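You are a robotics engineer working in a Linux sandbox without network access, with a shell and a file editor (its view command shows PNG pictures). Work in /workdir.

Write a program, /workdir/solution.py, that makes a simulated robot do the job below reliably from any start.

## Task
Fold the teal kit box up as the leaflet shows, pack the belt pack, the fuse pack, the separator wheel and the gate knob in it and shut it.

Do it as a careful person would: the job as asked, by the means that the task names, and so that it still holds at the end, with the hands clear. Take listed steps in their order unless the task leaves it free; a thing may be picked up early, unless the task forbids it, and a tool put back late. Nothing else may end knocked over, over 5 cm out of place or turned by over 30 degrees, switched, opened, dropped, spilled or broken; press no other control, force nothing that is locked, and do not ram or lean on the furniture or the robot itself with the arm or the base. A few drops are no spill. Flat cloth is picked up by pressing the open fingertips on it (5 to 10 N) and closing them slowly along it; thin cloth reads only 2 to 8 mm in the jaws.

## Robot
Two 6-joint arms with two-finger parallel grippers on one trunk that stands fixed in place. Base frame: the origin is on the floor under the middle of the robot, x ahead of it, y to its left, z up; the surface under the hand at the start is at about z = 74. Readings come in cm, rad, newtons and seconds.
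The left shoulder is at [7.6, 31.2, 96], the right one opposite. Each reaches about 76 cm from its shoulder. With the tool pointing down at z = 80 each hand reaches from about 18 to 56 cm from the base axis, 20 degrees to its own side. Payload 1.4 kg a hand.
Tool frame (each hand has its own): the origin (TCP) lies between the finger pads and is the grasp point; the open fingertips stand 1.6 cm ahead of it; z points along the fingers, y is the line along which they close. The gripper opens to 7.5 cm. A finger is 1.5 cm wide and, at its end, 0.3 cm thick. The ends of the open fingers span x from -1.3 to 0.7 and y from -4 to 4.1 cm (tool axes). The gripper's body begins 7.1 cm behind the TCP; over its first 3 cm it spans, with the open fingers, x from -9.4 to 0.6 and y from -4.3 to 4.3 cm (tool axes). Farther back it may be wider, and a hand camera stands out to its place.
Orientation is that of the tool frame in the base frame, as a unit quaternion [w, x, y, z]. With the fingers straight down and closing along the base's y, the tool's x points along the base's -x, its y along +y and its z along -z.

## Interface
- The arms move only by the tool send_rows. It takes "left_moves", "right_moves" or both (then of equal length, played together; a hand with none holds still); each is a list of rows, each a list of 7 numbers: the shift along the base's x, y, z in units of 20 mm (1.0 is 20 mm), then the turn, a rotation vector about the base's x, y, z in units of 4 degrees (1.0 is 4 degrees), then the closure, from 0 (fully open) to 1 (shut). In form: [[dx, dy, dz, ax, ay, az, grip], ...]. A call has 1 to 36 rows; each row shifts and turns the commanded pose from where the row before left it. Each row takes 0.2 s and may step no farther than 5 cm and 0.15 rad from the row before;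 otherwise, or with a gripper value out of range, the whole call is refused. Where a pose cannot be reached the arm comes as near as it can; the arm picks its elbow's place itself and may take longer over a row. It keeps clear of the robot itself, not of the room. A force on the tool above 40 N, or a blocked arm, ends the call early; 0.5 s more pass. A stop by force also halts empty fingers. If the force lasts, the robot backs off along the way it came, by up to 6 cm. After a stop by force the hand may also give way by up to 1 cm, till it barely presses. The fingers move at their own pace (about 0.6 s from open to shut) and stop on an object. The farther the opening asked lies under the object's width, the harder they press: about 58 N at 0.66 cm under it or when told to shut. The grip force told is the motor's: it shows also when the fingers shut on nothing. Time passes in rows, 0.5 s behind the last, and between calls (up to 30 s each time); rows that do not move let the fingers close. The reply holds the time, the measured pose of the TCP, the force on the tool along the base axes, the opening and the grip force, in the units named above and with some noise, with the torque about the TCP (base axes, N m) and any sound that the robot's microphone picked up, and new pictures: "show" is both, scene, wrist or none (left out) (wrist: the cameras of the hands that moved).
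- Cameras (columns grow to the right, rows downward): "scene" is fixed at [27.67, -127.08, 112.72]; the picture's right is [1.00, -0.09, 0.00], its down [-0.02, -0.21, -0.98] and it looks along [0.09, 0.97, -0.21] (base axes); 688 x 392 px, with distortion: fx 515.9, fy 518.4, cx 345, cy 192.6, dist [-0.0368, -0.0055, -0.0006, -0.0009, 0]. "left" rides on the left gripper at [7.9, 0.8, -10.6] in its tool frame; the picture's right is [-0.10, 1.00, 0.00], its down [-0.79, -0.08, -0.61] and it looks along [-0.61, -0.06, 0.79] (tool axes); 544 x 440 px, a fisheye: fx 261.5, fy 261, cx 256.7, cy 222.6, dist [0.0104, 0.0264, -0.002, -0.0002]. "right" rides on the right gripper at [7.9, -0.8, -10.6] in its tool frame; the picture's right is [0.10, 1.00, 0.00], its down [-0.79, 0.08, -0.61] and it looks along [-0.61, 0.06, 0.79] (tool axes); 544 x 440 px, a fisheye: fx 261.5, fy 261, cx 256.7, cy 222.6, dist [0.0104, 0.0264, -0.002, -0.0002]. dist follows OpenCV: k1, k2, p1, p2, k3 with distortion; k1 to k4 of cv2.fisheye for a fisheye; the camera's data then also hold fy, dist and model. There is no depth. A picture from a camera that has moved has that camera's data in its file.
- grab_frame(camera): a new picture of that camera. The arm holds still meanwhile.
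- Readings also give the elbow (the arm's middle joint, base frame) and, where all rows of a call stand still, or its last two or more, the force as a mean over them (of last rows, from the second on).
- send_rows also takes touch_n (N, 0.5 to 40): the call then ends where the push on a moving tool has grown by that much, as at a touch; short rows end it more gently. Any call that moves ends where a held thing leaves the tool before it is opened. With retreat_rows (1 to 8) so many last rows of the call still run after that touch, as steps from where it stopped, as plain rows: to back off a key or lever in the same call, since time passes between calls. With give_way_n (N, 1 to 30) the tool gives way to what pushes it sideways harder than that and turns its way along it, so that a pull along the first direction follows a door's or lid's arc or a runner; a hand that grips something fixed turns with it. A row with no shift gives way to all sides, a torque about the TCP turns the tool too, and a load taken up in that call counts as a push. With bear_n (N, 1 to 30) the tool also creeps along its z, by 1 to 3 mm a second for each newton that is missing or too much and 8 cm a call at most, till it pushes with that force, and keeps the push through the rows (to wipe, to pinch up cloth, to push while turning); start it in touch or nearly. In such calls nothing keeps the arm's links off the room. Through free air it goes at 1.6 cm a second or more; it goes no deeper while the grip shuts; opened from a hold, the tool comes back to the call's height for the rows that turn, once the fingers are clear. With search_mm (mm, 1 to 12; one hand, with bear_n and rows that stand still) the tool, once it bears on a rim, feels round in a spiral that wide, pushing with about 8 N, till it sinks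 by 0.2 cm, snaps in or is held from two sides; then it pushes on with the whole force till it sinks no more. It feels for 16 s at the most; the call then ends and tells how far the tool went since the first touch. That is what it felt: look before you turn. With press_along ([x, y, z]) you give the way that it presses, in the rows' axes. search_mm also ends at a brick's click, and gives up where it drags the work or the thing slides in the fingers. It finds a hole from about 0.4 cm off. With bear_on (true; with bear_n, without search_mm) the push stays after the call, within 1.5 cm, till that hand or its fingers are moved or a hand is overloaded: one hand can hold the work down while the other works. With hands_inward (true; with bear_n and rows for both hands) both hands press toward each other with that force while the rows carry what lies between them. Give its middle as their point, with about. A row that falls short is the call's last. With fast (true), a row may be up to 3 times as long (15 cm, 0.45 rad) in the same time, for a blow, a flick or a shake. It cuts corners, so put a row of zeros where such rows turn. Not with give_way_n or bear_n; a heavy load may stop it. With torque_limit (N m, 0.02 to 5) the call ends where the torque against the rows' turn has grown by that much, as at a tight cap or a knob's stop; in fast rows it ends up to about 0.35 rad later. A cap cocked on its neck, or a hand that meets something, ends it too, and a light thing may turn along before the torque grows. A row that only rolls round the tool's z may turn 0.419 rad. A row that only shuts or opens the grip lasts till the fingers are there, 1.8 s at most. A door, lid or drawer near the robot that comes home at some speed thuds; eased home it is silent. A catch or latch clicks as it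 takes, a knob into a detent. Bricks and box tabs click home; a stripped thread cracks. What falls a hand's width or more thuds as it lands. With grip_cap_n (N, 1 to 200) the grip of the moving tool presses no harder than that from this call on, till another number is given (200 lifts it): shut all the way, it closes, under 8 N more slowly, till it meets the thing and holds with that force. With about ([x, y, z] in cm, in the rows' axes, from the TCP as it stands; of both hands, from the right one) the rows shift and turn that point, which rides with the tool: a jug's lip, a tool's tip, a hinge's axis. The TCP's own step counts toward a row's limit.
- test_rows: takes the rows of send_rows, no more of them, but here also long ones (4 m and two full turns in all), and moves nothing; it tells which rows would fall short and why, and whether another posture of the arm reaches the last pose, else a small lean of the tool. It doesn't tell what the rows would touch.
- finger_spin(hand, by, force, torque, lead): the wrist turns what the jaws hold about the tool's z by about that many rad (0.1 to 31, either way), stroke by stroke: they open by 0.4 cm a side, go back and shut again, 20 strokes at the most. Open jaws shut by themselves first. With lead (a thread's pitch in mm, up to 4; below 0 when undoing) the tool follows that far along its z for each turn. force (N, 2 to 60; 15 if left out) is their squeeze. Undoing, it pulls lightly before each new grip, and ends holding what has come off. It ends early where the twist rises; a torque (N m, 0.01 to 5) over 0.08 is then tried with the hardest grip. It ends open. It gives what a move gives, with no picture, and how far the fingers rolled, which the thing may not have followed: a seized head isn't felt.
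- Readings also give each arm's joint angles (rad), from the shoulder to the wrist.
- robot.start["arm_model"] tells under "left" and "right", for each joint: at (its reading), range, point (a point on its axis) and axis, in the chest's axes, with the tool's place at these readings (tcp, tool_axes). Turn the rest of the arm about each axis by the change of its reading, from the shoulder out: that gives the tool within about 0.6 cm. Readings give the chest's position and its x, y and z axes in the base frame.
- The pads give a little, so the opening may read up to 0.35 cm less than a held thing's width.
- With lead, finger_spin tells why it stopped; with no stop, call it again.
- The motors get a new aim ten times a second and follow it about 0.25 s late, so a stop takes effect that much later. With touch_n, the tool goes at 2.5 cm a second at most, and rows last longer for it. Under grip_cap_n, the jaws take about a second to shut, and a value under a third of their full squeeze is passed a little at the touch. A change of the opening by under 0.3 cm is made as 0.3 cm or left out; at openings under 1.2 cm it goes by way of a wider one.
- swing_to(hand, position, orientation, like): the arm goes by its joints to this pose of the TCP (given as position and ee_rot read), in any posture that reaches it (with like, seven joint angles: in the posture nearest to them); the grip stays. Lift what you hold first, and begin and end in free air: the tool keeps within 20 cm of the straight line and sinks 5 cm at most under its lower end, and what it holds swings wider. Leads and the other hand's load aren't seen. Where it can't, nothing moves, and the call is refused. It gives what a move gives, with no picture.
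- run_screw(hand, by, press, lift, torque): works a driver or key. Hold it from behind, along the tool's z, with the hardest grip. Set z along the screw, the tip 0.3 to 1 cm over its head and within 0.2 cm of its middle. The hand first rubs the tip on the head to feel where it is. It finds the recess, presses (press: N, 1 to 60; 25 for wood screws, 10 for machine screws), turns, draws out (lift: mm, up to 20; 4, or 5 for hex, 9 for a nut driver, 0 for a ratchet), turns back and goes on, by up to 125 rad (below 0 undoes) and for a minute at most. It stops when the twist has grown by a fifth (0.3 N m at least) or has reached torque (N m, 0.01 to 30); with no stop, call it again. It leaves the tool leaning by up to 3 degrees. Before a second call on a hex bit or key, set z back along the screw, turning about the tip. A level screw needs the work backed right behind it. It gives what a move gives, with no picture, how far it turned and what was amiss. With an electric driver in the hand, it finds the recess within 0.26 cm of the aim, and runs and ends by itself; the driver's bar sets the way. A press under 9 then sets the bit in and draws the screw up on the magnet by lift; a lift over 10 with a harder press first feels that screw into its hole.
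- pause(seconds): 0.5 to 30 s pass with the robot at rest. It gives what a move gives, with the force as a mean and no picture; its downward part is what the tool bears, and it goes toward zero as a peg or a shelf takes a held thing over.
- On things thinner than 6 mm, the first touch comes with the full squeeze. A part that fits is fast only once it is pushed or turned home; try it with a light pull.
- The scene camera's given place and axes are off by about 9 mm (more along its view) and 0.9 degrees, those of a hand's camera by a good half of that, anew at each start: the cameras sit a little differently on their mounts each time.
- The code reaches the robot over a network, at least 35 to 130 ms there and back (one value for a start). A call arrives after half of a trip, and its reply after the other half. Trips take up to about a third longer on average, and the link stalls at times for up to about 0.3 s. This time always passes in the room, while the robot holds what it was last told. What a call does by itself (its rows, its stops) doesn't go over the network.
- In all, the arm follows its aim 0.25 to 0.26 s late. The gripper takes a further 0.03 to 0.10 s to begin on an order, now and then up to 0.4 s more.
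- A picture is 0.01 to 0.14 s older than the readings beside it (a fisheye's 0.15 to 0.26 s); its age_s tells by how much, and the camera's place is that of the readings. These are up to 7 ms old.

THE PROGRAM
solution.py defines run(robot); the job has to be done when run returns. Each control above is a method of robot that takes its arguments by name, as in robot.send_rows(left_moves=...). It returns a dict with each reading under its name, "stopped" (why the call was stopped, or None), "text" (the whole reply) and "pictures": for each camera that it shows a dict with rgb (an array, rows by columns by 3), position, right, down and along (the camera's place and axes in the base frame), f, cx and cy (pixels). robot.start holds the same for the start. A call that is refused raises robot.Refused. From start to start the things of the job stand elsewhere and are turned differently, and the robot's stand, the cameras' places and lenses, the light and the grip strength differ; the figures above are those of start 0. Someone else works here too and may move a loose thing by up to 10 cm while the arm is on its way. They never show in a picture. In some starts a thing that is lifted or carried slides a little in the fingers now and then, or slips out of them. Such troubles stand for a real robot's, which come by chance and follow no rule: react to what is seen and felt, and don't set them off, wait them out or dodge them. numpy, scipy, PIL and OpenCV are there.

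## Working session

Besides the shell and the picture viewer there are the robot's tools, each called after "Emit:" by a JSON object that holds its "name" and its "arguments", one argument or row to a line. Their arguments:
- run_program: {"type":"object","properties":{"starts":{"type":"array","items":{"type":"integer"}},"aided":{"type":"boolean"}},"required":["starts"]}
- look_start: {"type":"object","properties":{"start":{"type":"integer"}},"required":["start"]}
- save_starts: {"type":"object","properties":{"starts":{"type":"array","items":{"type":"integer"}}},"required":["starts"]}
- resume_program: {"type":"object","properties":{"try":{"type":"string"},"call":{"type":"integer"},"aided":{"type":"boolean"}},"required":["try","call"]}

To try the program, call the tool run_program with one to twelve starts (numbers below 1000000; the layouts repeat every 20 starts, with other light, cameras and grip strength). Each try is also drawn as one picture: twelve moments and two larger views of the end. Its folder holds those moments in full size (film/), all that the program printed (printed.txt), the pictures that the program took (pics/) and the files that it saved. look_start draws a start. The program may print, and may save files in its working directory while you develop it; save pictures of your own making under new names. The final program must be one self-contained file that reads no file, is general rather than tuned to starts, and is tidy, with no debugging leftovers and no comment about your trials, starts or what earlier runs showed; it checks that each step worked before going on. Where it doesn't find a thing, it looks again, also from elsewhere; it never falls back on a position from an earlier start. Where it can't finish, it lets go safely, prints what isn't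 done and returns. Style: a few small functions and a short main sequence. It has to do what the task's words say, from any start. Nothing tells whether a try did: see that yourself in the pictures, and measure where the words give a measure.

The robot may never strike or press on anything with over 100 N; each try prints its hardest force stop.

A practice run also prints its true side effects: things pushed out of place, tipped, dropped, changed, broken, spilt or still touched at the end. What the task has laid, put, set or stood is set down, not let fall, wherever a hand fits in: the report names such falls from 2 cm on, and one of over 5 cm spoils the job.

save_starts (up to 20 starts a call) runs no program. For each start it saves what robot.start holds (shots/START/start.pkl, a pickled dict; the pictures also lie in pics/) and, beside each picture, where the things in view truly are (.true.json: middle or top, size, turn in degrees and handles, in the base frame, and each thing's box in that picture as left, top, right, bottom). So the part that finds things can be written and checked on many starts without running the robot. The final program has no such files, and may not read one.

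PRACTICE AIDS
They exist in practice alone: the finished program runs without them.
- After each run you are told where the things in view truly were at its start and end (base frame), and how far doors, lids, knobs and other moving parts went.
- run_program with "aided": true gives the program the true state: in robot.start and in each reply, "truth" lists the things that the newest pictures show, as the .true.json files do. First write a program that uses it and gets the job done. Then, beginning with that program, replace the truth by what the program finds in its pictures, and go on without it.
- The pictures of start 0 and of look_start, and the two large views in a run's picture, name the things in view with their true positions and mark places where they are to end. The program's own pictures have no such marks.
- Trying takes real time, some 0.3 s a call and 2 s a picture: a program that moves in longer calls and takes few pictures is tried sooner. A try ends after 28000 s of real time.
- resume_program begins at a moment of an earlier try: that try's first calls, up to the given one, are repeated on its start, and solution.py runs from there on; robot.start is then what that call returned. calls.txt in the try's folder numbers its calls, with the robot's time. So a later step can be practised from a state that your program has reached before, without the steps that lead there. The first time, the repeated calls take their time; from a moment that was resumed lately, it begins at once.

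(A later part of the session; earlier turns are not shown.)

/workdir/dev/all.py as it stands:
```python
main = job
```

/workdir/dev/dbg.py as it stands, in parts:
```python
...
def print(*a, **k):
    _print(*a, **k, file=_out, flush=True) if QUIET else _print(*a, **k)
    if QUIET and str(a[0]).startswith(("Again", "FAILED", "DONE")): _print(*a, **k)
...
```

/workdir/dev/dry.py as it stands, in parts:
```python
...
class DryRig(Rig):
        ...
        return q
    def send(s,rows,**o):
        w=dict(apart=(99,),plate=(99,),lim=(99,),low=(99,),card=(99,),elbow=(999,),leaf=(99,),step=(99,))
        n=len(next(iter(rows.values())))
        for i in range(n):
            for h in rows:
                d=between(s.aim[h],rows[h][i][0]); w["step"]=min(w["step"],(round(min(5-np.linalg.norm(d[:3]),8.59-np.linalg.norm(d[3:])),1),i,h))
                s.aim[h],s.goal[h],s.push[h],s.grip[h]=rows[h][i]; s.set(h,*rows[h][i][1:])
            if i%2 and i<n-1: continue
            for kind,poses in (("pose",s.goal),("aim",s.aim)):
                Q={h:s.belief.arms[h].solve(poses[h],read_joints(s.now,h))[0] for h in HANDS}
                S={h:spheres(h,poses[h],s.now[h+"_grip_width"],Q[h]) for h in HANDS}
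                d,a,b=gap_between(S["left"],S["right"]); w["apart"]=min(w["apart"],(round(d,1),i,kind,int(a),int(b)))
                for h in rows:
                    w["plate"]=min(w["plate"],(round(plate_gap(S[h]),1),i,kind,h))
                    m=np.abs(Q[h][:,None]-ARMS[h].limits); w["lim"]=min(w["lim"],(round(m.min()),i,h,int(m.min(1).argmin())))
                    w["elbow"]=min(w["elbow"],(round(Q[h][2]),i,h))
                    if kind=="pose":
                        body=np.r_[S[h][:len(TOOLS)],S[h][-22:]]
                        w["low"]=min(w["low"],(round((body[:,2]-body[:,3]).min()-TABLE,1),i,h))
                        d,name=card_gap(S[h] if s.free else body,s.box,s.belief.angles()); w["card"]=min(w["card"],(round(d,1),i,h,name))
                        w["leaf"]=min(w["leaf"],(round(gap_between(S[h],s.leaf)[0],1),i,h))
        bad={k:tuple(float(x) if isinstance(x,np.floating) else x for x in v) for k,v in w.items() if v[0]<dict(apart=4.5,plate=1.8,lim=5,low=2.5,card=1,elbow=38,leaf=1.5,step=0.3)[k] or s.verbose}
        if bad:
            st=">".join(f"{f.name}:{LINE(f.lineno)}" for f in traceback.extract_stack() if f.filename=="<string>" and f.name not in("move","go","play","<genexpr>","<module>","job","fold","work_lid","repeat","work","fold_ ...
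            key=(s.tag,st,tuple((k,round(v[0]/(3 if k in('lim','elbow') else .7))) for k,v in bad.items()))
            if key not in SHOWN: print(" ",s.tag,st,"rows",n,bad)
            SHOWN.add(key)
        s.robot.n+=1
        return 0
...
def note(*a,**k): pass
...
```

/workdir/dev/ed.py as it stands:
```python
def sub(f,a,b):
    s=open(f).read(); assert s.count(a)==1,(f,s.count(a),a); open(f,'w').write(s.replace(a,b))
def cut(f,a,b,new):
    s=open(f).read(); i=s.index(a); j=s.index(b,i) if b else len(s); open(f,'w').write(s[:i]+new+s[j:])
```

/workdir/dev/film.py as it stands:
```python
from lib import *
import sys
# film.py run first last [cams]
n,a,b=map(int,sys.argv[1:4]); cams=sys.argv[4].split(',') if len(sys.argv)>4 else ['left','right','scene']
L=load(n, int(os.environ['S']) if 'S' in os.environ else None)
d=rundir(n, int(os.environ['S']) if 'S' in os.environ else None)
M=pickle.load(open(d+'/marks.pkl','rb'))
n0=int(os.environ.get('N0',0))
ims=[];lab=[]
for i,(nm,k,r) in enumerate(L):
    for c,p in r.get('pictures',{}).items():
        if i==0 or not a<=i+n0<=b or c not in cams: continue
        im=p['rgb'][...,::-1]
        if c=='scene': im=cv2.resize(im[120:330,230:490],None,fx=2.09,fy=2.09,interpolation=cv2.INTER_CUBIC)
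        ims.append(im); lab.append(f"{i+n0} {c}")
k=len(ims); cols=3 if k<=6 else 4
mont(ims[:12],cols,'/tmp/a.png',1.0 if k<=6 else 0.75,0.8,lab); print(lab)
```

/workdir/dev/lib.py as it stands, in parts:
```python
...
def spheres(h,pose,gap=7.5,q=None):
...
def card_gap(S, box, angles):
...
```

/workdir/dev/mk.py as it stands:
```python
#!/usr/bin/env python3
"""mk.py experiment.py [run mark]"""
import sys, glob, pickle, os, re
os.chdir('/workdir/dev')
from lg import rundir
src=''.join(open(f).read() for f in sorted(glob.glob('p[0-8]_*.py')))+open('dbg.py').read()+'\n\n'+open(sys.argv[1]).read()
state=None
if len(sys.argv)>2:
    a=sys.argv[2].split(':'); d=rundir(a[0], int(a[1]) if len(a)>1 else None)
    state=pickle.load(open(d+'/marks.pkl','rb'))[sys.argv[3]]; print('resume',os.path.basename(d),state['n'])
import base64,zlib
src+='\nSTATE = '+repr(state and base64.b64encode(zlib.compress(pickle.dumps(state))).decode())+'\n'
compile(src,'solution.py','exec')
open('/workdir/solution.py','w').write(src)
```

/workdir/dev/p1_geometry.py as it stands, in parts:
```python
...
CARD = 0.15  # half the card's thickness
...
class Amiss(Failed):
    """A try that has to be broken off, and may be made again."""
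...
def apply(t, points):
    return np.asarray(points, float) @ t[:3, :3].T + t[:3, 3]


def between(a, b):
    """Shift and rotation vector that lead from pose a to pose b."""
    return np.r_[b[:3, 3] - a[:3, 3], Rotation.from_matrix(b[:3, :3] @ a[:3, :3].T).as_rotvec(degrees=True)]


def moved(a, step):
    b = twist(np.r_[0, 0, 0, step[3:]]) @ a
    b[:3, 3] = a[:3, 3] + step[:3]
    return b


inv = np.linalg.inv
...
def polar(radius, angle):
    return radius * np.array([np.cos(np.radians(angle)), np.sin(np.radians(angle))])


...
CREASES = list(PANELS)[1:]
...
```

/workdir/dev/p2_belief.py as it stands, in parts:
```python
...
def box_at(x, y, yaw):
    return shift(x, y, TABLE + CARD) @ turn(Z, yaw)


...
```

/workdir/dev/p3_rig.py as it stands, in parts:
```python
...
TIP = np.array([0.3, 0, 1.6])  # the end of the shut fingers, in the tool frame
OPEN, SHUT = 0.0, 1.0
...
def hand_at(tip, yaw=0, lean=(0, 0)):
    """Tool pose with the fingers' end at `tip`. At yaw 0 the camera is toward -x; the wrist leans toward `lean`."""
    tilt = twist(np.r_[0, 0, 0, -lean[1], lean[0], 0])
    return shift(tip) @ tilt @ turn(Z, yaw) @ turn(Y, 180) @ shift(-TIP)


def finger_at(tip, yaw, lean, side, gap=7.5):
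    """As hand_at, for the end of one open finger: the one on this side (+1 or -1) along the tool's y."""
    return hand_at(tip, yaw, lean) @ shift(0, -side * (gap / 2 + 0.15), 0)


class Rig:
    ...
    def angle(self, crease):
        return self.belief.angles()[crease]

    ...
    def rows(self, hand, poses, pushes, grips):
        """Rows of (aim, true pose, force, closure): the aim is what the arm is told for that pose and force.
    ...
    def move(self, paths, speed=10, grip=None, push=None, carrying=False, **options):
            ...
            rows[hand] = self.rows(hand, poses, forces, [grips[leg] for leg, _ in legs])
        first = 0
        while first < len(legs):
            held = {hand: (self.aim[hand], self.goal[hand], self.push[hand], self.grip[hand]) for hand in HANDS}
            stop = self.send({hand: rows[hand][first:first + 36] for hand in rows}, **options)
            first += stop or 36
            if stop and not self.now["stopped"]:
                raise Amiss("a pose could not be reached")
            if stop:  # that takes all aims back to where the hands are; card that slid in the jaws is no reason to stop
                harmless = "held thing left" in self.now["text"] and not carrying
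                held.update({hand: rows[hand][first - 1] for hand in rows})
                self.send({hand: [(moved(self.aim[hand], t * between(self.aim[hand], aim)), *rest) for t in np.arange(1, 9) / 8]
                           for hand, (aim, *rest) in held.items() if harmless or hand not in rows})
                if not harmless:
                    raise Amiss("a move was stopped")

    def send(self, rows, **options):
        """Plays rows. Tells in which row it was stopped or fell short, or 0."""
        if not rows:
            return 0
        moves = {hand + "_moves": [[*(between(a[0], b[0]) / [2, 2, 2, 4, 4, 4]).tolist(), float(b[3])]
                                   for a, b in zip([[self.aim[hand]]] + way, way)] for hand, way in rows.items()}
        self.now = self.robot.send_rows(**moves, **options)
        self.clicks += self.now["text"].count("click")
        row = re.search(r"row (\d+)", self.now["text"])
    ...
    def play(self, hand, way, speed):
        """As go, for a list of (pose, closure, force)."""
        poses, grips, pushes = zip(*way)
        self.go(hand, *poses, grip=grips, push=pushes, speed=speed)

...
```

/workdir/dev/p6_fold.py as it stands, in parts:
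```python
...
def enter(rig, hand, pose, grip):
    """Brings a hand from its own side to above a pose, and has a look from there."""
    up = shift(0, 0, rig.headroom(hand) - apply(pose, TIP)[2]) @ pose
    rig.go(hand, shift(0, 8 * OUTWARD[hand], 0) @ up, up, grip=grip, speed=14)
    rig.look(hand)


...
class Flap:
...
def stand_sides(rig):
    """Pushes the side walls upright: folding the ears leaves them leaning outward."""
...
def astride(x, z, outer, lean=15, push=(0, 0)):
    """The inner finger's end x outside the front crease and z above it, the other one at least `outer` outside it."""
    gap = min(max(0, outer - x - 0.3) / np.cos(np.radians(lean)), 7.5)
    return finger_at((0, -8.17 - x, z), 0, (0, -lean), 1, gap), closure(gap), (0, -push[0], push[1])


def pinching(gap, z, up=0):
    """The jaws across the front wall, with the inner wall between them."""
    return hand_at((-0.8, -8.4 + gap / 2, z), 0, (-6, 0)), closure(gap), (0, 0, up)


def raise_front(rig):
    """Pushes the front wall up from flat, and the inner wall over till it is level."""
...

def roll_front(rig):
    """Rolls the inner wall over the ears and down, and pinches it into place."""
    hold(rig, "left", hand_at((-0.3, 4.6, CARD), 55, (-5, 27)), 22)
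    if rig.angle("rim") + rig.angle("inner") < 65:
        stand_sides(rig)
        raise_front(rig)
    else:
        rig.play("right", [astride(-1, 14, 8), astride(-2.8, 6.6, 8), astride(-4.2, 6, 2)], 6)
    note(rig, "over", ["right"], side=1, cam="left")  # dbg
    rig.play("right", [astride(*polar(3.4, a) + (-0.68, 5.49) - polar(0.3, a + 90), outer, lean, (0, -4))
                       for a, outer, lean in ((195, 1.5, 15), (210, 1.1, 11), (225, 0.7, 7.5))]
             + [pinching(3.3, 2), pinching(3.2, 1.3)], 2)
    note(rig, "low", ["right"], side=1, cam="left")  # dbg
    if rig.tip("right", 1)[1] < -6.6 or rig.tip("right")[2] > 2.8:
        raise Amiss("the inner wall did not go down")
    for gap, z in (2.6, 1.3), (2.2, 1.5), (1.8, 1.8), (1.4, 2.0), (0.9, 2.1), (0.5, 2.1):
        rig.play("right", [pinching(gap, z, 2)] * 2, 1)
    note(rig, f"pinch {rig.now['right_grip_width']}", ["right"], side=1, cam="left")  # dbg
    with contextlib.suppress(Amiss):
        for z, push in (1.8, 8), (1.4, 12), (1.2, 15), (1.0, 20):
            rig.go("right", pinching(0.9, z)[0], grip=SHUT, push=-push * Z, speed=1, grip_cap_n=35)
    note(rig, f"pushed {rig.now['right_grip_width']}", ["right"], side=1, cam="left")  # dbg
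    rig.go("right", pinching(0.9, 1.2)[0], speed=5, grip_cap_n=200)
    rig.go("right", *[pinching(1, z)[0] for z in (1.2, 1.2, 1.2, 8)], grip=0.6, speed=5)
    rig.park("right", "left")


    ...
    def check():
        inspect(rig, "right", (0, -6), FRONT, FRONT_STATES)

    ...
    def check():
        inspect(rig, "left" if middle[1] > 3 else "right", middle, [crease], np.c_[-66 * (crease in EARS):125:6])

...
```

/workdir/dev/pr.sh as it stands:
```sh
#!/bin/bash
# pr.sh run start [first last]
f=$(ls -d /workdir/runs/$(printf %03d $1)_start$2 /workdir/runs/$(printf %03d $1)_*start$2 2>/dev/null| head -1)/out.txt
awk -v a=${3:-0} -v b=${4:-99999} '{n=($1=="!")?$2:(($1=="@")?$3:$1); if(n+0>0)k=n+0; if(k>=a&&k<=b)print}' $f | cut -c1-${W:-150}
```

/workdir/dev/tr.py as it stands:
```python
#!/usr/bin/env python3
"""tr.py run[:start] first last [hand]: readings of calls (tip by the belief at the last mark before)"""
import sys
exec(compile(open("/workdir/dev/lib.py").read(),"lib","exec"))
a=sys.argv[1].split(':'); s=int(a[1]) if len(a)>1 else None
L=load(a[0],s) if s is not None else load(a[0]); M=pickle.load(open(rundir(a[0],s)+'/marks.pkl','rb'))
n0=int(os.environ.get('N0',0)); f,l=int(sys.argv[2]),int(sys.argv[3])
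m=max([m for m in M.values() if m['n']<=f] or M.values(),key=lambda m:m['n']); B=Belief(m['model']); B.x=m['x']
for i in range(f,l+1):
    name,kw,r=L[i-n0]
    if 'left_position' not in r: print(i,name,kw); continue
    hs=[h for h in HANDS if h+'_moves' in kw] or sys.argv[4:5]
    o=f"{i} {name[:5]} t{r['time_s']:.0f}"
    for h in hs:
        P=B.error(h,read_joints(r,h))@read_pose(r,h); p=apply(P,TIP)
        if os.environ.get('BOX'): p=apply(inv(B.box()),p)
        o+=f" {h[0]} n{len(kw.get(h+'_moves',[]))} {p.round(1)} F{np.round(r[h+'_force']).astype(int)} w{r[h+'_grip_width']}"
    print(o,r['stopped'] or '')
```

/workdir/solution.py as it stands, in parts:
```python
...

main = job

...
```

```bash
cd /workdir/dev; for r in 62:2 62:4 62:12 64:25 64:28 64:30 64:32 64:34; do echo "== $r"; W=150 ./pr.sh ${r/:/ } | awk '/nudge/{p=1} p{print} /@ front_wall/{exit}' | grep -v "down  \|edge  \|lifted\|resync\|@" | sed 's/stopped in row//; s/(right hand): the held.*//' | cut -c1-130 | grep -v "nudge\| up  "; done
```

```text
== 62:2
323 over       r (0 -3.8 6) off (0 0.1 0.4) F (-1 1 5) | fr=90 in=14 ri=72 (38.1 -8.7 2 0)
325 low        r (-0.6 -5 1.8) off (0.2 0.1 0.5) F (0 0 6) | in=52 ri=97 (38.1 -8.7 2 0)
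   ! 328 [' 3 
   ! 331 [' 3 
   ! 333 [' 3 
335 pinch 0.86 r (-0.6 -7.4 2) off (0.2 0.2 -0.1) F (3 3 -2) | in=110 ri=70 (38.1 -8.7 2 0)
340 pushed 0.86 r (-1.1 -7.7 1.2) off (-0.3 -0.3 0.2) F (-2 0 32) |  (38.1 -8.8 2 0)
348 seen     t 621 box (37.2 -8.9 1.3) true (38.1 -8.6 2) | fr 90/92 ri 74/80 in 105/90 nesi 88/89 nefrea 90/85 fasi 88/89 fafrea 
   ! 354 ['heard: click, click']
356 seat 2     r (-5.2 -7.7 5.5) off (-0.2 0 -0.1) F (-1 0 20) | in=96 ri=83 (38.1 -8.6 2 0)
363 seat 2     r (4.5 -7.7 5.4) off (-0.5 0.1 -0.2) F (2 2 21) | in=92 ri=87 (38.1 -8.6 2 0)
369 seen     t 656 box (37.2 -8.8 1.1) true (38.1 -8.6 2) | ri 88/80 nefrea 90/83 fafrea 90/83 | 185/192 222/218 278/274
== 62:4
320 over       r (-0.1 -3.4 6) off (-0.1 0.6 0.4) F (0 -1 5) | fr=90 ri=69 in=20 (36.4 -8.6 1 0)
322 low        r (-0.6 -5.1 1.6) off (0.2 0 0.3) F (0 0 7) | ri=97 in=54 (36.4 -8.6 1 0)
   ! 327 [' 3 
330 pinch 0.86 r (-0.7 -7.5 2) off (0.1 0.1 -0.1) F (5 3 1) | ri=70 in=110 (36.4 -8.6 1 0)
335 pushed 0.86 r (-1.3 -7.7 1.2) off (-0.5 -0.3 0.2) F (1 0 34) | ri=73 in=107 (36.4 -8.6 1 0)
343 seen     t 600 box (35.9 -8.7 0.8) true (36.4 -8.5 1) | fr 90/90 ri 76/80 in 103/90 nesi 89/89 nefrea 90/83 fasi 90/90 fafrea 
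   ! 349 ['heard: click, click']
351 seat 2     r (-5.2 -7.6 5.6) off (-0.2 0.1 0) F (0 1 20) | ri=87 in=92 (36.4 -8.5 1 0)
358 seat 2     r (4.6 -7.6 5.5) off (-0.4 0.2 -0.1) F (-2 0 20) |  (36.4 -8.5 1 0)
364 seen     t 633 box (35.9 -8.6 0.9) true (36.4 -8.6 1) | ri 90/80 nefrea 90/83 fafrea 90/82 | 193/222 201/198 253/252
== 62:12
371 over       r (0 -3.7 5.9) off (0 0.3 0.3) F (-2 0 5) | fr=90 ri=72 in=16 (38.3 -8.3 2 0)
373 low        r (-0.6 -5 1.6) off (0.2 0.1 0.3) F (0 0 6) | ri=97 in=54 (38.3 -8.4 2 0)
   ! 377 [' 3 
381 pinch 0.85 r (-0.5 -7.4 2) off (0.3 0.2 -0.1) F (6 3 0) | ri=70 in=110 (38.3 -8.4 2 0)
386 pushed 0.87 r (-1.1 -7.6 1.2) off (-0.3 -0.2 0.2) F (1 1 32) | ri=73 in=107 (38.3 -8.4 2 0)
394 seen     t 683 box (38 -8.9 1.4) true (38.2 -8.3 2) | fr 90/92 ri 75/81 in 104/90 nesi 88/89 nefrea 90/84 fasi 88/89 fafrea 90
   ! 400 ['heard: click, click']
402 seat 2     r (-5.2 -7.7 5.6) off (-0.2 0 0) F (1 1 20) | ri=85 in=94 (38.2 -8.3 2 0)
408 seat 2     r (4.6 -7.8 5.4) off (-0.4 0 -0.2) F (1 2 20) |  (38.3 -8.3 2 0)
414 seen     t 715 box (38 -8.8 1.4) true (38.3 -8.3 2) | ri 88/81 nefrea 90/83 fafrea 90/82 | 195/219 203/202 254/255
== 64:25
349 over       r (-0.1 -3.3 6) off (-0.1 0.6 0.4) F (1 0 5) | fr=90 ri=71 in=16 (37.1 -9 2 0)
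351 low        r (-0.6 -5.1 1.6) off (0.2 0 0.3) F (-3 -3 7) | ri=98 in=54 (37.1 -9 2 0)
   ! 353 [' 2 
   ! 359 [' 3 
361 pinch 0.87 r (-0.7 -7.5 2) off (0.1 0.1 -0.1) F (5 2 -4) | ri=70 in=110 (37.1 -9.2 2 0)
366 pushed 0.87 r (-1.3 -7.6 1.2) off (-0.5 -0.2 0.2) F (0 -2 31) |  (37.1 -9.2 2 0)
376 seen     t 680 box (37.4 -8.6 1.6) true (37 -8.6 2) | fr 90/92 ri 76/80 in 103/90 nesi 89/89 nefrea 90/85 fasi 89/89 fafrea 90
   ! 382 ['heard: click, click']
384 seat 2     r (-5.2 -7.5 5.5) off (-0.2 0.2 -0.1) F (2 1 22) | ri=88 in=92 (37 -8.6 2 0)
390 seat 2     r (4.6 -7.6 5.5) off (-0.4 0.2 -0.1) F (-2 0 20) |  (37 -8.7 2 0)
396 seen     t 713 box (37.4 -8.5 1.5) true (37 -8.7 2) | ri 89/81 nefrea 90/83 fafrea 90/82 | 191/208 190/180 239/232
== 64:28
338 over       r (-0.1 -3.6 5.7) off (-0.1 0.4 0.1) F (-1 1 6) | fr=90 ri=62 in=30 (36.5 -8.6 2 0)
340 low        r (-0.7 -5 1.4) off (0.1 0.1 0.1) F (0 -1 7) | ri=97 in=56 (36.5 -8.6 2 0)
   ! 346 [' 3 
348 pinch 0.88 r (-0.7 -7.4 1.9) off (0.1 0.1 -0.2) F (0 2 -2) | ri=71 in=109 (36.5 -8.8 1 1)
353 pushed 0.88 r (-0.9 -7.6 1.1) off (-0.1 -0.3 0.1) F (-1 0 29) |  (36.5 -8.9 1 0)
363 seen     t 636 box (37.2 -8.6 1.2) true (36.4 -8.4 1) | fr 90/91 ri 76/79 in 104/90 nesi 88/89 nefrea 90/84 fasi 91/91 fafrea 
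   ! 369 ['heard: click, click']
370 seat 2     r (-5 -7.6 5.5) off (0 0.2 -0.1) F (2 3 20) | ri=88 in=92 (36.4 -8.4 1 0)
376 seat 2     r (4.7 -7.6 5.4) off (-0.3 0.1 -0.2) F (1 2 20) |  (36.4 -8.4 1 0)
382 seen     t 667 box (37.2 -8.5 1.2) true (36.4 -8.4 1) | ri 89/88 nefrea 90/83 fafrea 90/84 | 189/199 230/225 313/341
== 64:30
411 over       r (-0.1 -3.6 6) off (-0.1 0.3 0.4) F (-1 0 5) | fr=90 ri=61 in=26 (38.6 -9.3 3 0)
413 low        r (-0.6 -5 1.6) off (0.2 0 0.3) F (0 -2 6) | ri=97 in=54 (38.6 -9.3 3 0)
   ! 419 [' 2 
422 pinch 0.85 r (-0.6 -7.5 1.9) off (0.2 0.1 -0.2) F (3 2 1) | ri=69 in=111 (38.5 -9.4 3 1)
427 pushed 0.85 r (-1 -7.6 1.1) off (-0.2 -0.2 0.1) F (-2 -1 28) |  (38.5 -9.4 3 0)
437 seen     t 806 box (36.8 -8.5 3.3) true (38 -8.6 3) | fr 90/89 ri 75/88 in 104/90 nefrea 90/84 fasi 88/88 fafrea 90/84 | 230/2
   ! 443 ['heard: click, click']
446 seat 2     r (-5.1 -7.7 5.5) off (-0.1 0.1 -0.1) F (1 1 22) | ri=90 in=90 (38 -8.6 3 0)
452 seat 2     r (4.6 -7.7 5.4) off (-0.4 0 -0.2) F (1 1 22) |  (38.1 -8.6 3 0)
458 seen     t 840 box (36.9 -8.6 3.3) true (38.1 -8.6 3) | ri 90/81 nefrea 90/85 fafrea 90/84 | 189/206 174/168 245/252
== 64:32
396 over       r (0.1 -3.5 5.8) off (0.1 0.4 0.2) F (-4 -1 5) | fr=90 ri=70 in=20 (38 -8.7 2 0)
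398 low        r (-0.4 -5 1.6) off (0.4 0.1 0.3) F (1 -1 6) | ri=98 in=53 (38 -8.7 2 0)
   ! 401 [' 3 
   ! 403 [' 3 
   ! 406 [' 3 
408 pinch 0.84 r (-0.6 -7.5 2.1) off (0.2 0.1 0) F (-3 -1 -1) | ri=70 in=111 (38 -8.8 2 0)
413 pushed 0.84 r (-1.2 -7.7 1.2) off (-0.4 -0.4 0.2) F (1 1 32) |  (38 -8.8 2 0)
423 seen     t 748 box (37.7 -9.1 1.1) true (37.9 -8.5 2) | fr 90/92 ri 75/80 in 104/90 nesi 91/91 nefrea 90/85 fasi 88/89 fafrea 
   ! 429 ['heard: click, click']
432 seat 2     r (-5.2 -7.7 5.4) off (-0.2 0 -0.2) F (-1 2 22) | ri=89 in=90 (37.9 -8.5 2 0)
438 seat 2     r (4.5 -7.6 5.3) off (-0.5 0.1 -0.3) F (2 2 22) |  (37.9 -8.5 2 0)
444 seen     t 782 box (37.6 -8.9 1.2) true (37.9 -8.5 2) | ri 90/80 nefrea 90/83 fafrea 90/83 | 185/204 219/213 279/275
== 64:34
330 over       r (-0.3 -3.2 6.1) off (-0.3 0.7 0.5) F (0 0 5) | in=18 ri=70 fr=90 (37.4 -8.8 1 0)
332 low        r (-0.8 -4.9 1.8) off (0 0.2 0.5) F (-1 -1 8) | in=52 ri=98 (37.4 -8.8 1 0)
339 pinch 0.86 r (-0.7 -7.2 2.1) off (0.1 0.3 0) F (7 3 -6) | in=109 ri=71 (37.4 -8.9 0 0)
344 pushed 0.86 r (-1.3 -7.4 1.2) off (-0.5 0 0.2) F (2 -1 30) |  (37.4 -8.9 0 0)
352 seen     t 619 box (36.9 -8.3 0.5) true (37.2 -8.3 0) | fr 90/91 ri 76/80 in 103/90 nesi 91/91 nefrea 90/85 fasi 91/92 fafrea 
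   ! 358 ['heard: click, click']
361 seat 2     r (-5.5 -7.3 5.6) off (-0.5 0.5 0) F (-2 -1 20) | in=88 ri=91 (37.2 -8.3 0 0)
367 seat 2     r (4.4 -7.2 5.5) off (-0.6 0.5 -0.1) F (-2 0 20) |  (37.2 -8.3 0 0)
373 seen     t 653 box (36.9 -8.1 0.5) true (37.2 -8.3 0) | ri 91/80 nefrea 90/83 fafrea 90/82 | 181/190 214/205 285/280
```

```bash
cd /workdir/dev; S=23 python3 film.py 64 340 381; ./tr.py 64:23 343 363 | cut -c1-90
```

```text
['341 left', '343 left', '345 left', '355 left', '360 left', '369 right', '373 right', '377 left', '381 left']
343 grab_frame {'camera': 'left'}
344 send_ t618 r n13 [ 36.4 -15.7  75.8] F[ 1 -2  8] w3.17 
345 grab_frame {'camera': 'left'}
346 send_ t620 r n4 [ 36.4 -16.   75.7] F[1 0 3] w2.44 
347 send_ t622 r n3 [ 36.5 -16.2  75.8] F[ 4  2 -1] w2.29 
348 send_ t624 r n3 [ 36.5 -16.3  76. ] F[-1 -1  0] w1.83 stopped in row 3 (right hand): t
349 send_ t626 l n8 [35.7 -4.  74.3] F[ 0  3 19] w0.0 r n8 [ 36.5 -16.4  76. ] F[ 5  2 -2]
350 send_ t628 r n3 [ 36.5 -16.8  76.1] F[ 0  0 -1] w1.47 stopped in row 3 (right hand): t
351 send_ t630 l n8 [35.7 -4.  74.3] F[-2  4 20] w0.0 r n8 [ 36.6 -16.6  76.2] F[-2  0  0]
352 send_ t633 r n3 [ 36.5 -16.8  76.3] F[1 0 2] w0.99 stopped in row 3 (right hand): the 
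353 send_ t634 l n8 [35.9 -4.4 74.8] F[-1  2  2] w0.0 r n8 [ 36.5 -16.9  76.3] F[0 0 0] w1
354 send_ t635 r n4 [ 36.4 -17.1  76.3] F[-1  0 -2] w0.85 
355 grab_frame {'camera': 'left'}
356 send_ t637 r n6 [ 36.3 -17.   76.1] F[ 4  2 16] w0.85 
357 send_ t639 r n4 [ 36.  -17.2  75.9] F[ 2  1 26] w0.85 
358 send_ t640 r n3 [ 35.9 -17.2  75.8] F[ 2  1 30] w0.85 
359 send_ t641 r n4 [ 35.8 -17.2  75.4] F[-2 -1 34] w0.87 
360 grab_frame {'camera': 'left'}
361 send_ t644 r n9 [ 36.3 -17.1  76. ] F[-3 -1 21] w0.84 
362 send_ t647 r n10 [ 36.5 -17.1  81.8] F[ 0  1 -3] w2.95 
363 send_ t649 r n10 [ 36.1 -30.2  84.9] F[-1  0 -3] w2.95 
```

View /tmp/a.png

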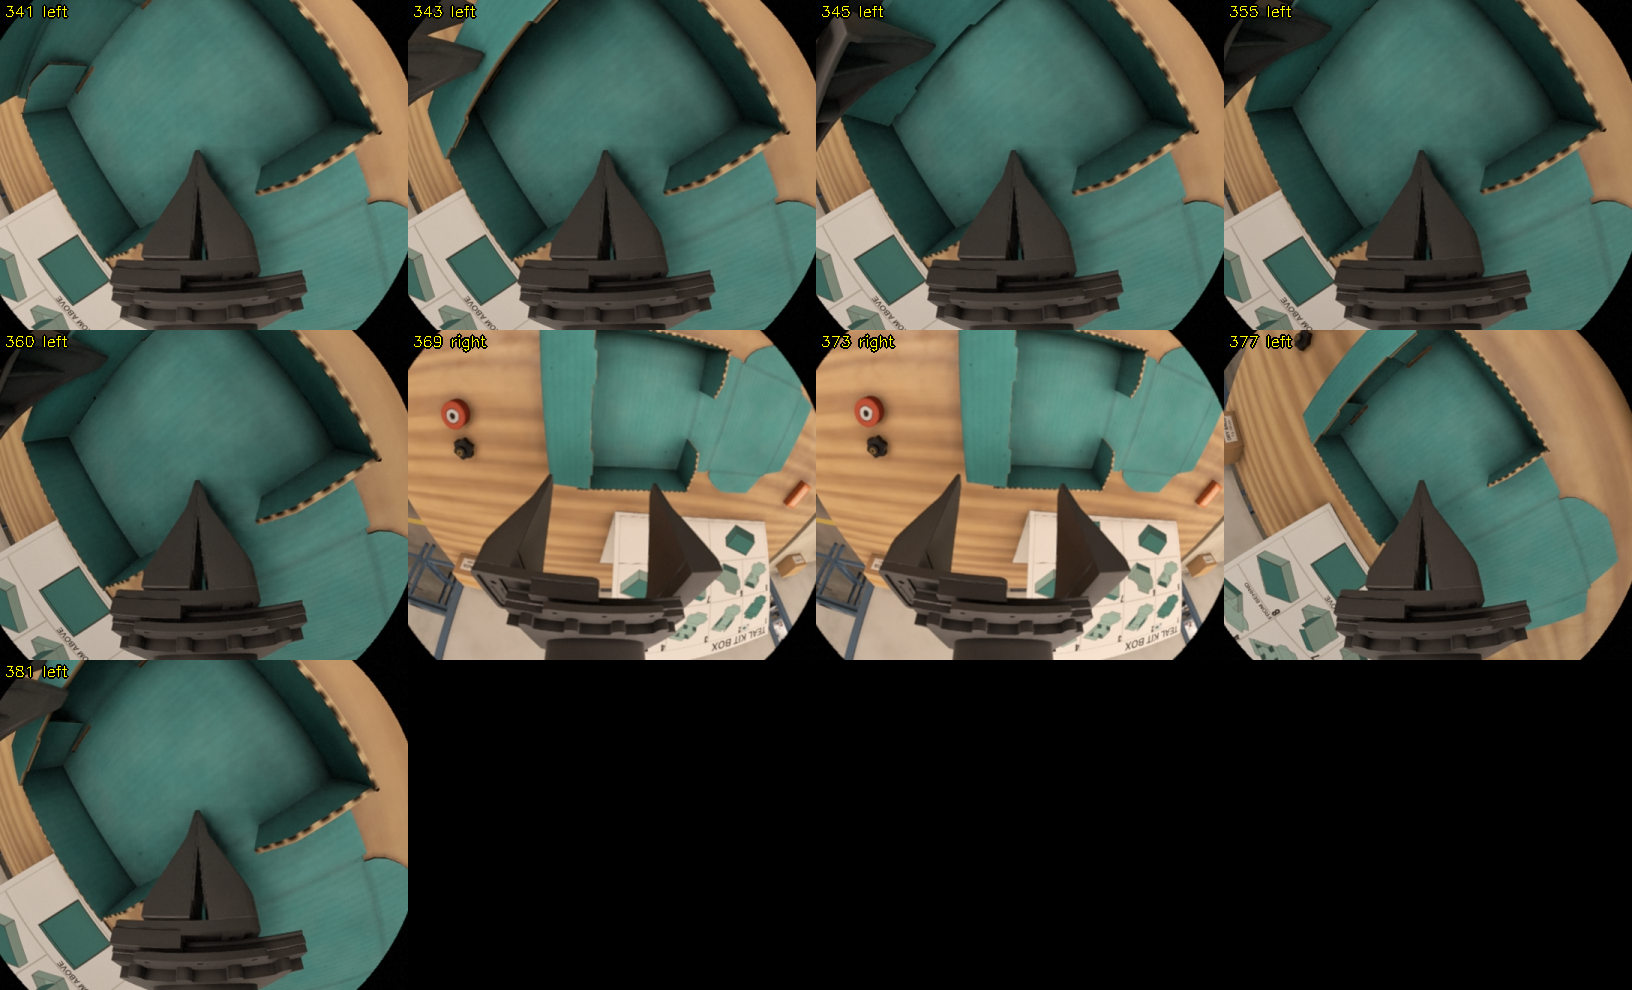

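```bash
cd /workdir/dev; W=190 ./pr.sh 64 25 590 700; grep -c . ../runs/064_start25/printed.txt
```

```text
592 things fuse d0.7 (41.7 36.7 45) (0.6 0.5) belt d0.6 (52.1 37.7 66) (0.8 0.5)
595 grasp 4.33 l (14.2 41.7 0.2) off (-0.1 -0.2 0.3) F (1 0 2)
602 set 4.33   l (2.7 2.3 0.5) off (-0.2 0 0.3) F (0 1 6)
607 things belt d0.5 (41.5 -2.5 180) (0.9 0)
@ belt 609
612 things fuse d0.6 (41.9 36.8 45) (0.8 0.6)
615 grasp 3.42 l (3.8 41.1 0.1) off (-0.1 -0.2 0.1) F (-1 -1 1)
   ! 617 ['heard: thud', 'stopped in row 20 (left hand): the held thing left the tool; the commanded pose is now the measured one']
Again: a move was stopped.
620 resync     l (-1.8 34.9 11) off (-0.1 0.1 0.2) F (-1 0 1)
622 resync     r (-2.1 -25.3 10.8) off (-0.1 0 0) F (4 0 0)
625 seen     t 1156 box (37.9 -4.7 0.1) true (37.3 -4.9 0) |  | 146/141 167/170 321/262
629 things
633 things fuse d0.4 (37.9 24.9 180) (0.5 0.2)
637 things fuse d0.8 (38.1 24.9 180) (0.7 0.2)
640 grasp 3.42 l (-0.1 29.6 0.1) off (0 -0.1 0) F (-3 -1 0)
646 set 3.42   l (-5 2.8 0.4) off (0 0.2 0.2) F (0 1 4)
651 things fuse d1.4 (33.9 -2.0 180) (0.9 0.1) belt d1.2 (41.6 -2.5 180) (1 0)
@ fuse 653
656 things sepa d0.5 (50.4 -45.4 180) (0.4 0)
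659 grasp 4.26 r (11.9 -40.7 0) off (0.1 0 0.2) F (6 -1 4)
665 set 4.26   r (3.2 -4.2 0.3) off (-0.2 0 0.1) F (-1 0 4)
670 things fuse d1.7 (33.1 -1.5 180) (0.1 0.6) sepa d0.9 (41.2 -8.0 90) (0.5 0.9)
@ sepa 672
675 things gate d0.5 (35.8 -41.8 0) (0 0.2)
678 grasp 3.84 r (-2.6 -37 0.1) off (0 0 0) F (-1 1 3)
684 set 3.84   r (-3.6 -4.4 0.3) off (-0.2 -0.2 0.1) F (-4 -3 9)
689 things belt d1.3 (41.4 -1.9 180) (0.8 0.6) fuse d1.3 (33.5 -1.5 180) (0.5 0.6) sepa d1.1 (41.5 -8.0 180) (0.7 0.9) gate d0.4 (34.2 -8.4 0) (0.4 0.3)
@ gate 691
700 pushed     l (-0.3 3 10.9) off (-0.3 -0.1 0.3) F (-6 6 0) | li=44 (37.3 -4.9 0 0)
4
```

```bash
cd /workdir/dev; python3 - <<'EOF'
from ed import *
f='p3_rig.py'
cut(f,'            if stop:  # that takes','    def send(','''            if stop:
                harmless = "held thing left" in self.now["text"] and not carrying  # card that slid in the jaws
                held.update({hand: rows[hand][first - 1] for hand in rows})
                self.restore({hand: row for hand, row in held.items() if harmless or hand not in rows})
                if not harmless:
                    raise Amiss("a move was stopped")

    def restore(self, rows):
        """Takes hands back to the rows they were at: a stop sets all aims to where the hands are."""
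        for _ in range(5):
            if not self.send({hand: [(moved(self.aim[hand], t * between(self.aim[hand], aim)), *rest) for t in np.arange(1, 9) / 8]
                              for hand, (aim, *rest) in rows.items()}):
                return
        raise Amiss("a move was stopped")

''')
f='p6_fold.py'
cut(f,'    if rig.angle("rim") + rig.angle("inner") < 65:','    note(rig, "low"','''    fresh = rig.angle("rim") + rig.angle("inner") < 65
    stand_sides(rig)
    if fresh:
        raise_front(rig)
    else:
        raise_bent_front(rig)
    note(rig, "over", ["right"], side=1, cam="left")  # dbg
    rig.play("right", [astride(*polar(3.4, a) + (-0.68, 5.49) - polar(0.3, a + 90), 0.7 + fresh * slack, lean, (0, -4))
                       for a, slack, lean in ((195, 0.8, 15), (210, 0.4, 11), (225, 0, 7.5))]
             + [pinching(3.3, 2), pinching(3.2, 1.3)], 2)
''')
sub(f,'def roll_front(rig):','''def raise_bent_front(rig):
    """Pushes the front wall up with the outer finger, after a try that has left the inner wall bent over."""
    def outer(x, z):
        return finger_at((0, -8.17 - x, z), 0, (0, -30), -1), OPEN, (0, 0, 0)

    low = max(4.4 * np.sin(np.radians(rig.angle("front"))) - 1.5, 0.3)
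    enter(rig, "right", outer(9, 0)[0], OPEN)
    rig.play("right", [outer(9, low), outer(4.8, low), outer(3.4, max(low, 2.4)), outer(1.8, 3.6), outer(0.3, 4), astride(-3.4, 6.5, 0.5)], 3)


def roll_front(rig):''')
EOF
./mk.py all.py 64:23 front_wall; ./dry.py 2 | grep -i "fail\|calls"; cat > t37.py <<'EOF'
from opt import *
A={c:90 for c in CREASES if c not in("back","lid","flap","near wing","far wing")}
for fr in 22,52:
  A.update(front=fr,rim=52,inner=62); B=box_at(37,-9,0)
  for x,z in (9,8.5),(9,2),(9,.3),(4.8,.3),(.3,4):
    P=B@finger_at((0,-8.17-x,z),0,(0,-30),-1); S=spheres("right",P,7.5); print(fr,x,z,card_gap(S,B,A),check(B,hand_at((-0.3, 4.6, CARD), 55, (-5, 27)),inv(B)@P), apply(inv(B)@P,TIP+3.9*Y).round(1))
EOF
python3 t37.py
```

```text
resume 064_start23 374
  calls 418
22 9 8.5 (np.float64(5.896657994102621), 'inner') l lim 22 elbow 110 plate 11.3 low 4.0 | r lim 36 elbow 105 plate 12.5 low 16.3 | apart 13.0 (21,51) [ -0.  -10.4  12.4]
22 9 2 (np.float64(0.002853581604117833), 'inner') l lim 22 elbow 110 plate 11.3 low 4.0 | r lim 49 elbow 110 plate 9.6 low 9.8 | apart 14.7 (21,53) [ -0.  -10.4   5.9]
22 9 0.3 (np.float64(-0.07165452731234964), 'inner') l lim 22 elbow 110 plate 11.3 low 4.0 | r lim 52 elbow 111 plate 9.3 low 8.1 | apart 15.1 (22,51) [ -0.  -10.4   4.2]
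22 4.8 0.3 (np.float64(0.17991518162302192), 'front') l lim 22 elbow 110 plate 11.3 low 4.0 | r lim 56 elbow 112 plate 9.3 low 8.1 | apart 11.1 (22,51) [-0.  -6.2  4.2]
22 0.3 4 (np.float64(-0.1365984103089188), 'inner') l lim 22 elbow 110 plate 11.3 low 4.0 | r lim 54 elbow 110 plate 10.2 low 11.8 | apart 6.8 (21,56) [-0.  -1.7  7.9]
52 9 8.5 (np.float64(6.571543080050208), 'inner') l lim 22 elbow 110 plate 11.3 low 4.0 | r lim 36 elbow 105 plate 12.5 low 16.3 | apart 13.0 (21,51) [ -0.  -10.4  12.4]
52 9 2 (np.float64(0.4752578559732862), 'inner') l lim 22 elbow 110 plate 11.3 low 4.0 | r lim 49 elbow 110 plate 9.6 low 9.8 | apart 14.7 (21,53) [ -0.  -10.4   5.9]
52 9 0.3 (np.float64(0.009478325403262461), 'inner') l lim 22 elbow 110 plate 11.3 low 4.0 | r lim 52 elbow 111 plate 9.3 low 8.1 | apart 15.1 (22,51) [ -0.  -10.4   4.2]
52 4.8 0.3 (np.float64(-0.11740636388465717), 'inner') l lim 22 elbow 110 plate 11.3 low 4.0 | r lim 56 elbow 112 plate 9.3 low 8.1 | apart 11.1 (22,51) [-0.  -6.2  4.2]
52 0.3 4 (np.float64(-0.40713787783173205), 'inner') l lim 22 elbow 110 plate 11.3 low 4.0 | r lim 54 elbow 110 plate 10.2 low 11.8 | apart 6.8 (21,56) [-0.  -1.7  7.9]
```

```bash
cd /workdir/dev; python3 - <<'EOF'
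from ed import *
f='p6_fold.py'
cut(f,'    low = max(4.4','def roll_front(','''    x, z = polar(4.4, rig.angle("front")) + (2, -0.7)
    enter(rig, "right", outer(x, 0)[0], OPEN)
    arc = [polar(4.4, a) + (0.4, -0.5) for a in np.linspace(rig.angle("front") + 5, 90, 5)]
    rig.play("right", [outer(x, max(z, 0.3)), *[outer(*point) for point in arc], astride(-3.4, 6.5, 0.5)], 3)


''')
EOF
./mk.py all.py 64:23 front_wall___; cp ../solution.py /tmp/s506.py;  ./mk.py all.py 64:23 front_wall
```

```text
resume 064_start23 506
resume 064_start23 374
```

Emit:
{"name": "resume_program", "arguments": {
  "try": "064_start23",
  "call": 374,
  "aided": true
}}

```text
start 23: the program ran to its end; ended at 1385 s after 387 calls; force stops 1, the hardest at 40 N; side effects: none; picture: runs/065_start23/film.png
truly, at the start (base frame, cm): teal kit box middle [35.6, -0.3, 74.1], turned 27.0 degrees; belt pack middle [46.9, 33.4, 74.9], turned -13.0 degrees; teal kit box inside top [35.6, -0.2, 74.3], turned 27.0 degrees; fuse pack middle [35.1, 34.2, 74.8], turned 138.0 degrees; separator wheel middle [45.6, -25.7, 74.9], turned 168.0 degrees; gate knob middle [46.0, -36.8, 75.0], turned -47.0 degrees; teal kit box back wall middle [30.7, 9.4, 74.1], turned to -0.0 degrees (shut 90.0, open 0.0); teal kit box left front ear middle [29.5, -15.5, 74.1], turned to -0.0 degrees (shut 90.0, open 0.0); teal kit box lid middle [26.0, 18.7, 74.1], turned to -0.0 degrees (shut 90.0, open 0.0); teal kit box left side middle [24.6, -5.9, 74.1], turned to 0.0 degrees (shut 90.0, open 0.0); teal kit box front wall middle [40.6, -10.1, 74.1], turned to -0.0 degrees (shut 90.0, open 0.0); teal kit box right back ear middle [41.8, 14.9, 74.1], turned to 0.0 degrees (shut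 90.0, open 0.0); teal kit box wall top middle [42.0, -12.8, 74.1], turned to -0.0 degrees (shut 90.0, open 0.0); teal kit box right lid wing middle [35.9, 24.1, 74.1], turned to 0.0 degrees (shut 90.0, open 0.0); teal kit box inner wall middle [43.4, -15.5, 74.1], turned to -0.0 degrees (shut 90.0, open 0.0); teal kit box left back ear middle [19.7, 3.7, 74.1], turned to 0.0 degrees (shut 90.0, open 0.0)
truly, at the end (base frame, cm): teal kit box middle [39.0, -4.1, 74.1], turned 1.0 degrees; teal kit box wall top middle [39.2, -12.0, 79.7], turned to 89.1 degrees (shut 90.0, open 0.0); teal kit box front wall middle [39.2, -12.3, 76.9], turned to 89.5 degrees (shut 90.0, open 0.0); teal kit box lid flap middle [39.2, -11.2, 77.4], turned to 87.6 degrees (shut 90.0, open 0.0); teal kit box back wall middle [38.8, 4.1, 76.9], turned to 87.7 degrees (shut 90.0, open 0.0); teal kit box lid middle [39.0, -3.4, 79.7], turned to 92.1 degrees (shut 90.0, open 0.0); teal kit box left back ear middle [32.2, 3.6, 76.8], turned to 89.5 degrees (shut 90.0, open 0.0); teal kit box left lid wing middle [30.0, -4.0, 77.6], turned to 95.3 degrees (shut 90.0, open 0.0); teal kit box left side middle [29.4, -4.3, 76.9], turned to 91.1 degrees (shut 90.0, open 0.0); teal kit box right side middle [48.7, -3.9, 76.9], turned to 89.3 degrees (shut 90.0, open 0.0); leaflet middle [67.8, 10.2, 87.3], turned -92.0 degrees
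truly, parts that move: teal kit box back wall turns from 90 (shut) to 0 (open) degrees: -0 at the start, -0.1 to 90.5 on the way, 87.7 at the end; teal kit box left front ear turns from 90 (shut) to 0 (open) degrees: -0 at the start, -67.2 to 172 on the way, 89.6 at the end; teal kit box lid turns from 90 (shut) to 0 (open) degrees: -0 at the start, -0.6 to 92.1 on the way, 92.1 at the end; teal kit box left side turns from 90 (shut) to 0 (open) degrees: 0 at the start, 0 to 157.5 on the way, 91.1 at the end; teal kit box front wall turns from 90 (shut) to 0 (open) degrees: -0 at the start, -0.1 to 90.5 on the way, 89.5 at the end; teal kit box right back ear turns from 90 (shut) to 0 (open) degrees: 0 at the start, -25.1 to 172 on the way, 89.4 at the end; teal kit box wall top turns from 90 (shut) to 0 (open) degrees: -0 at the start, -0.4 to 97.4 on the way, 89.1 at the end; teal kit box right lid wing turns from 90 (shut) to 0 (open) degrees: 0 at the start, 0 to 168.7 on the way, 100.4 at the end
DONE
```

```bash
cd /workdir/dev; W=150 ./pr.sh 65 23 370 450;  grep -n '!' ../runs/065_start23/out.txt | cut -c1-140; cp /tmp/s506.py ../solution.py; sed -i 's/^main = job/def main(rig, bench): lock_front(rig, bench)/' ../solution.py
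```

```text
385 nudge      r (9.4 -7.5 3.3) off (-0.5 -0.5 -0.2) F (9 -3 -3) | nefrea=89 nesi=91 fr=52 fabaea=90 ri=52 in=62 nebaea=88 fasi=92 fafrea=89 (38.2 -10
390 nudge      r (-10.3 -7.1 3.5) off (-0.3 -0.1 0) F (-9 -1 6) | fasi=87 (38.4 -10.7 3 0)
396 over       r (-0.1 -4.9 6.1) off (-0.1 -0.2 -0.4) F (0 -1 -4) | fr=84 (38.4 -10.8 3 0)
398 low        r (-0.8 -5.1 1.5) off (0 -0.1 0.2) F (-1 -1 3) | fr=88 ri=71 in=82 (38.4 -10.8 3 0)
   ! 404 ['stopped in row 3 (right hand): the held thing left the tool; the commanded pose is now the measured one']
406 pinch 0.85 r (-0.8 -7.6 1.9) off (0 0 -0.2) F (5 3 -1) | in=111 (38.4 -10.9 3 1)
411 pushed 0.85 r (-1.3 -7.6 1.1) off (-0.5 -0.2 0.1) F (2 0 29) |  (38.3 -11 3 0)
416 resync     r (-2 -19.7 10.7) off (-0.1 -0.1 -0.2) F (-1 0 -2)
418 resync     l (1.4 40.1 10.9) off (0.2 -0.2 0) F (-4 0 -1)
421 seen     t 758 box (36.7 -9.8 2.6) true (38.1 -10.2 3) | fr 90/90 ri 74/89 in 104/90 nesi 91/92 nefrea 90/84 nebaea 88/87 fasi 88/89 fafrea 90/91 
@ rolled 422
   ! 427 ['heard: click, click']
429 seat 2     r (-5.3 -7.7 5.5) off (-0.3 0 -0.1) F (1 3 21) | ri=87 in=92 (38.1 -10.2 3 0)
435 seat 2     r (4.6 -7.6 5.4) off (-0.4 0.1 -0.2) F (2 2 21) |  (38.1 -10.2 3 0)
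441 seen     t 791 box (36.7 -9.8 2.5) true (38.1 -10.2 3) | ri 89/78 nefrea 90/82 | 198/149 189/179 262/254
@ front_wall 442
5:   ! 404 ['stopped in row 3 (right hand): the held thing left the tool; the commanded pose is now the measured one']
12:   ! 427 ['heard: click, click']
```

Emit:
{"name": "resume_program", "arguments": {
  "try": "064_start23",
  "call": 506,
  "aided": true
}}

```text
start 23: the program ran to its end; ended at 1509 s after 331 calls; force stops 3, the hardest at 48 N; side effects: none; picture: runs/066_start23/film.png
truly, at the start (base frame, cm): teal kit box middle [35.6, -0.3, 74.1], turned 27.0 degrees; belt pack middle [46.9, 33.4, 74.9], turned -13.0 degrees; teal kit box inside top [35.6, -0.2, 74.3], turned 27.0 degrees; fuse pack middle [35.1, 34.2, 74.8], turned 138.0 degrees; separator wheel middle [45.6, -25.7, 74.9], turned 168.0 degrees; gate knob middle [46.0, -36.8, 75.0], turned -47.0 degrees; teal kit box back wall middle [30.7, 9.4, 74.1], turned to -0.0 degrees (shut 90.0, open 0.0); teal kit box left front ear middle [29.5, -15.5, 74.1], turned to -0.0 degrees (shut 90.0, open 0.0); teal kit box lid middle [26.0, 18.7, 74.1], turned to -0.0 degrees (shut 90.0, open 0.0); teal kit box left side middle [24.6, -5.9, 74.1], turned to 0.0 degrees (shut 90.0, open 0.0); teal kit box front wall middle [40.6, -10.1, 74.1], turned to -0.0 degrees (shut 90.0, open 0.0); teal kit box right back ear middle [41.8, 14.9, 74.1], turned to 0.0 degrees (shut 90.0, open 0.0); teal kit box wall top middle [42.0, -12.8, 74.1], turned to -0.0 degrees (shut 90.0, open 0.0); teal kit box right lid wing middle [35.9, 24.1, 74.1], turned to 0.0 degrees (shut 90.0, open 0.0); teal kit box inner wall middle [43.4, -15.5, 74.1], turned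 to -0.0 degrees (shut 90.0, open 0.0); teal kit box left back ear middle [19.7, 3.7, 74.1], turned to 0.0 degrees (shut 90.0, open 0.0)
truly, at the end (base frame, cm): teal kit box middle [38.7, -9.3, 74.1], turned 4.0 degrees; belt pack middle [48.4, 36.4, 74.9], turned -9.0 degrees; teal kit box inside top [38.7, -9.2, 74.3], turned 4.0 degrees; fuse pack middle [38.4, 42.8, 74.8], turned 153.0 degrees; separator wheel middle [41.4, -42.8, 74.9], turned 144.0 degrees; gate knob middle [46.0, -36.8, 75.0], turned -47.0 degrees; teal kit box inner wall middle [39.5, -21.8, 79.4], turned to 66.6 degrees (shut 90.0, open 0.0); teal kit box wall top middle [39.6, -22.7, 76.7], turned to 23.6 degrees (shut 90.0, open 0.0); teal kit box lid flap middle [36.6, 21.9, 75.0], turned to 0.7 degrees (shut 90.0, open 0.0); teal kit box front wall middle [39.4, -20.0, 75.3], turned to 24.4 degrees (shut 90.0, open 0.0); teal kit box left front ear middle [32.6, -17.6, 76.8], turned to 89.6 degrees (shut 90.0, open 0.0); teal kit box right front ear middle [46.1, -16.7, 77.1], turned to 89.3 degrees (shut 90.0, open 0.0); teal kit box lid middle [37.2, 11.9, 74.7], turned to -2.0 degrees (shut 90.0, open 0.0); teal kit box right lid wing middle [48.5, 13.1, 74.7], turned to 0.0 degrees (shut 90.0, open 0.0); teal kit box left lid wing middle [25.9, 11.5, 75.0], turned to 6.9 degrees (shut 90.0, open 0.0); teal kit box left side middle [29.1, -10.0, 76.9], turned to 91.7 degrees (shut 90.0, open 0.0)
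truly, parts that move: teal kit box back wall turns from 90 (shut) to 0 (open) degrees: -0 at the start, -0 to 25.2 on the way, 3.1 at the end; teal kit box left front ear turns from 90 (shut) to 0 (open) degrees: -0 at the start, -0 to 100.5 on the way, 89.6 at the end; teal kit box lid turns from 90 (shut) to 0 (open) degrees: -0 at the start, -2.9 to 1.8 on the way, -2 at the end; teal kit box left side turns from 90 (shut) to 0 (open) degrees: 0 at the start, 0 to 92 on the way, 91.7 at the end; teal kit box front wall turns from 90 (shut) to 0 (open) degrees: -0 at the start, -0 to 90.2 on the way, 24.4 at the end; teal kit box right back ear turns from 90 (shut) to 0 (open) degrees: 0 at the start, 0 to 97 on the way, 89.5 at the end; teal kit box wall top turns from 90 (shut) to 0 (open) degrees: -0 at the start, -2.3 to 87.3 on the way, 23.6 at the end; teal kit box right lid wing turns from 90 (shut) to 0 (open) degrees: 0 at the start, -1.4 to 0.3 on the way, 0 at the end
Again: the box is not as expected.
Again: a move was stopped.
FAILED ['run:1643', 'main:1655', 'lock_front:1351', 'repeat:1031'] Failed('the front wall does not lock')
```

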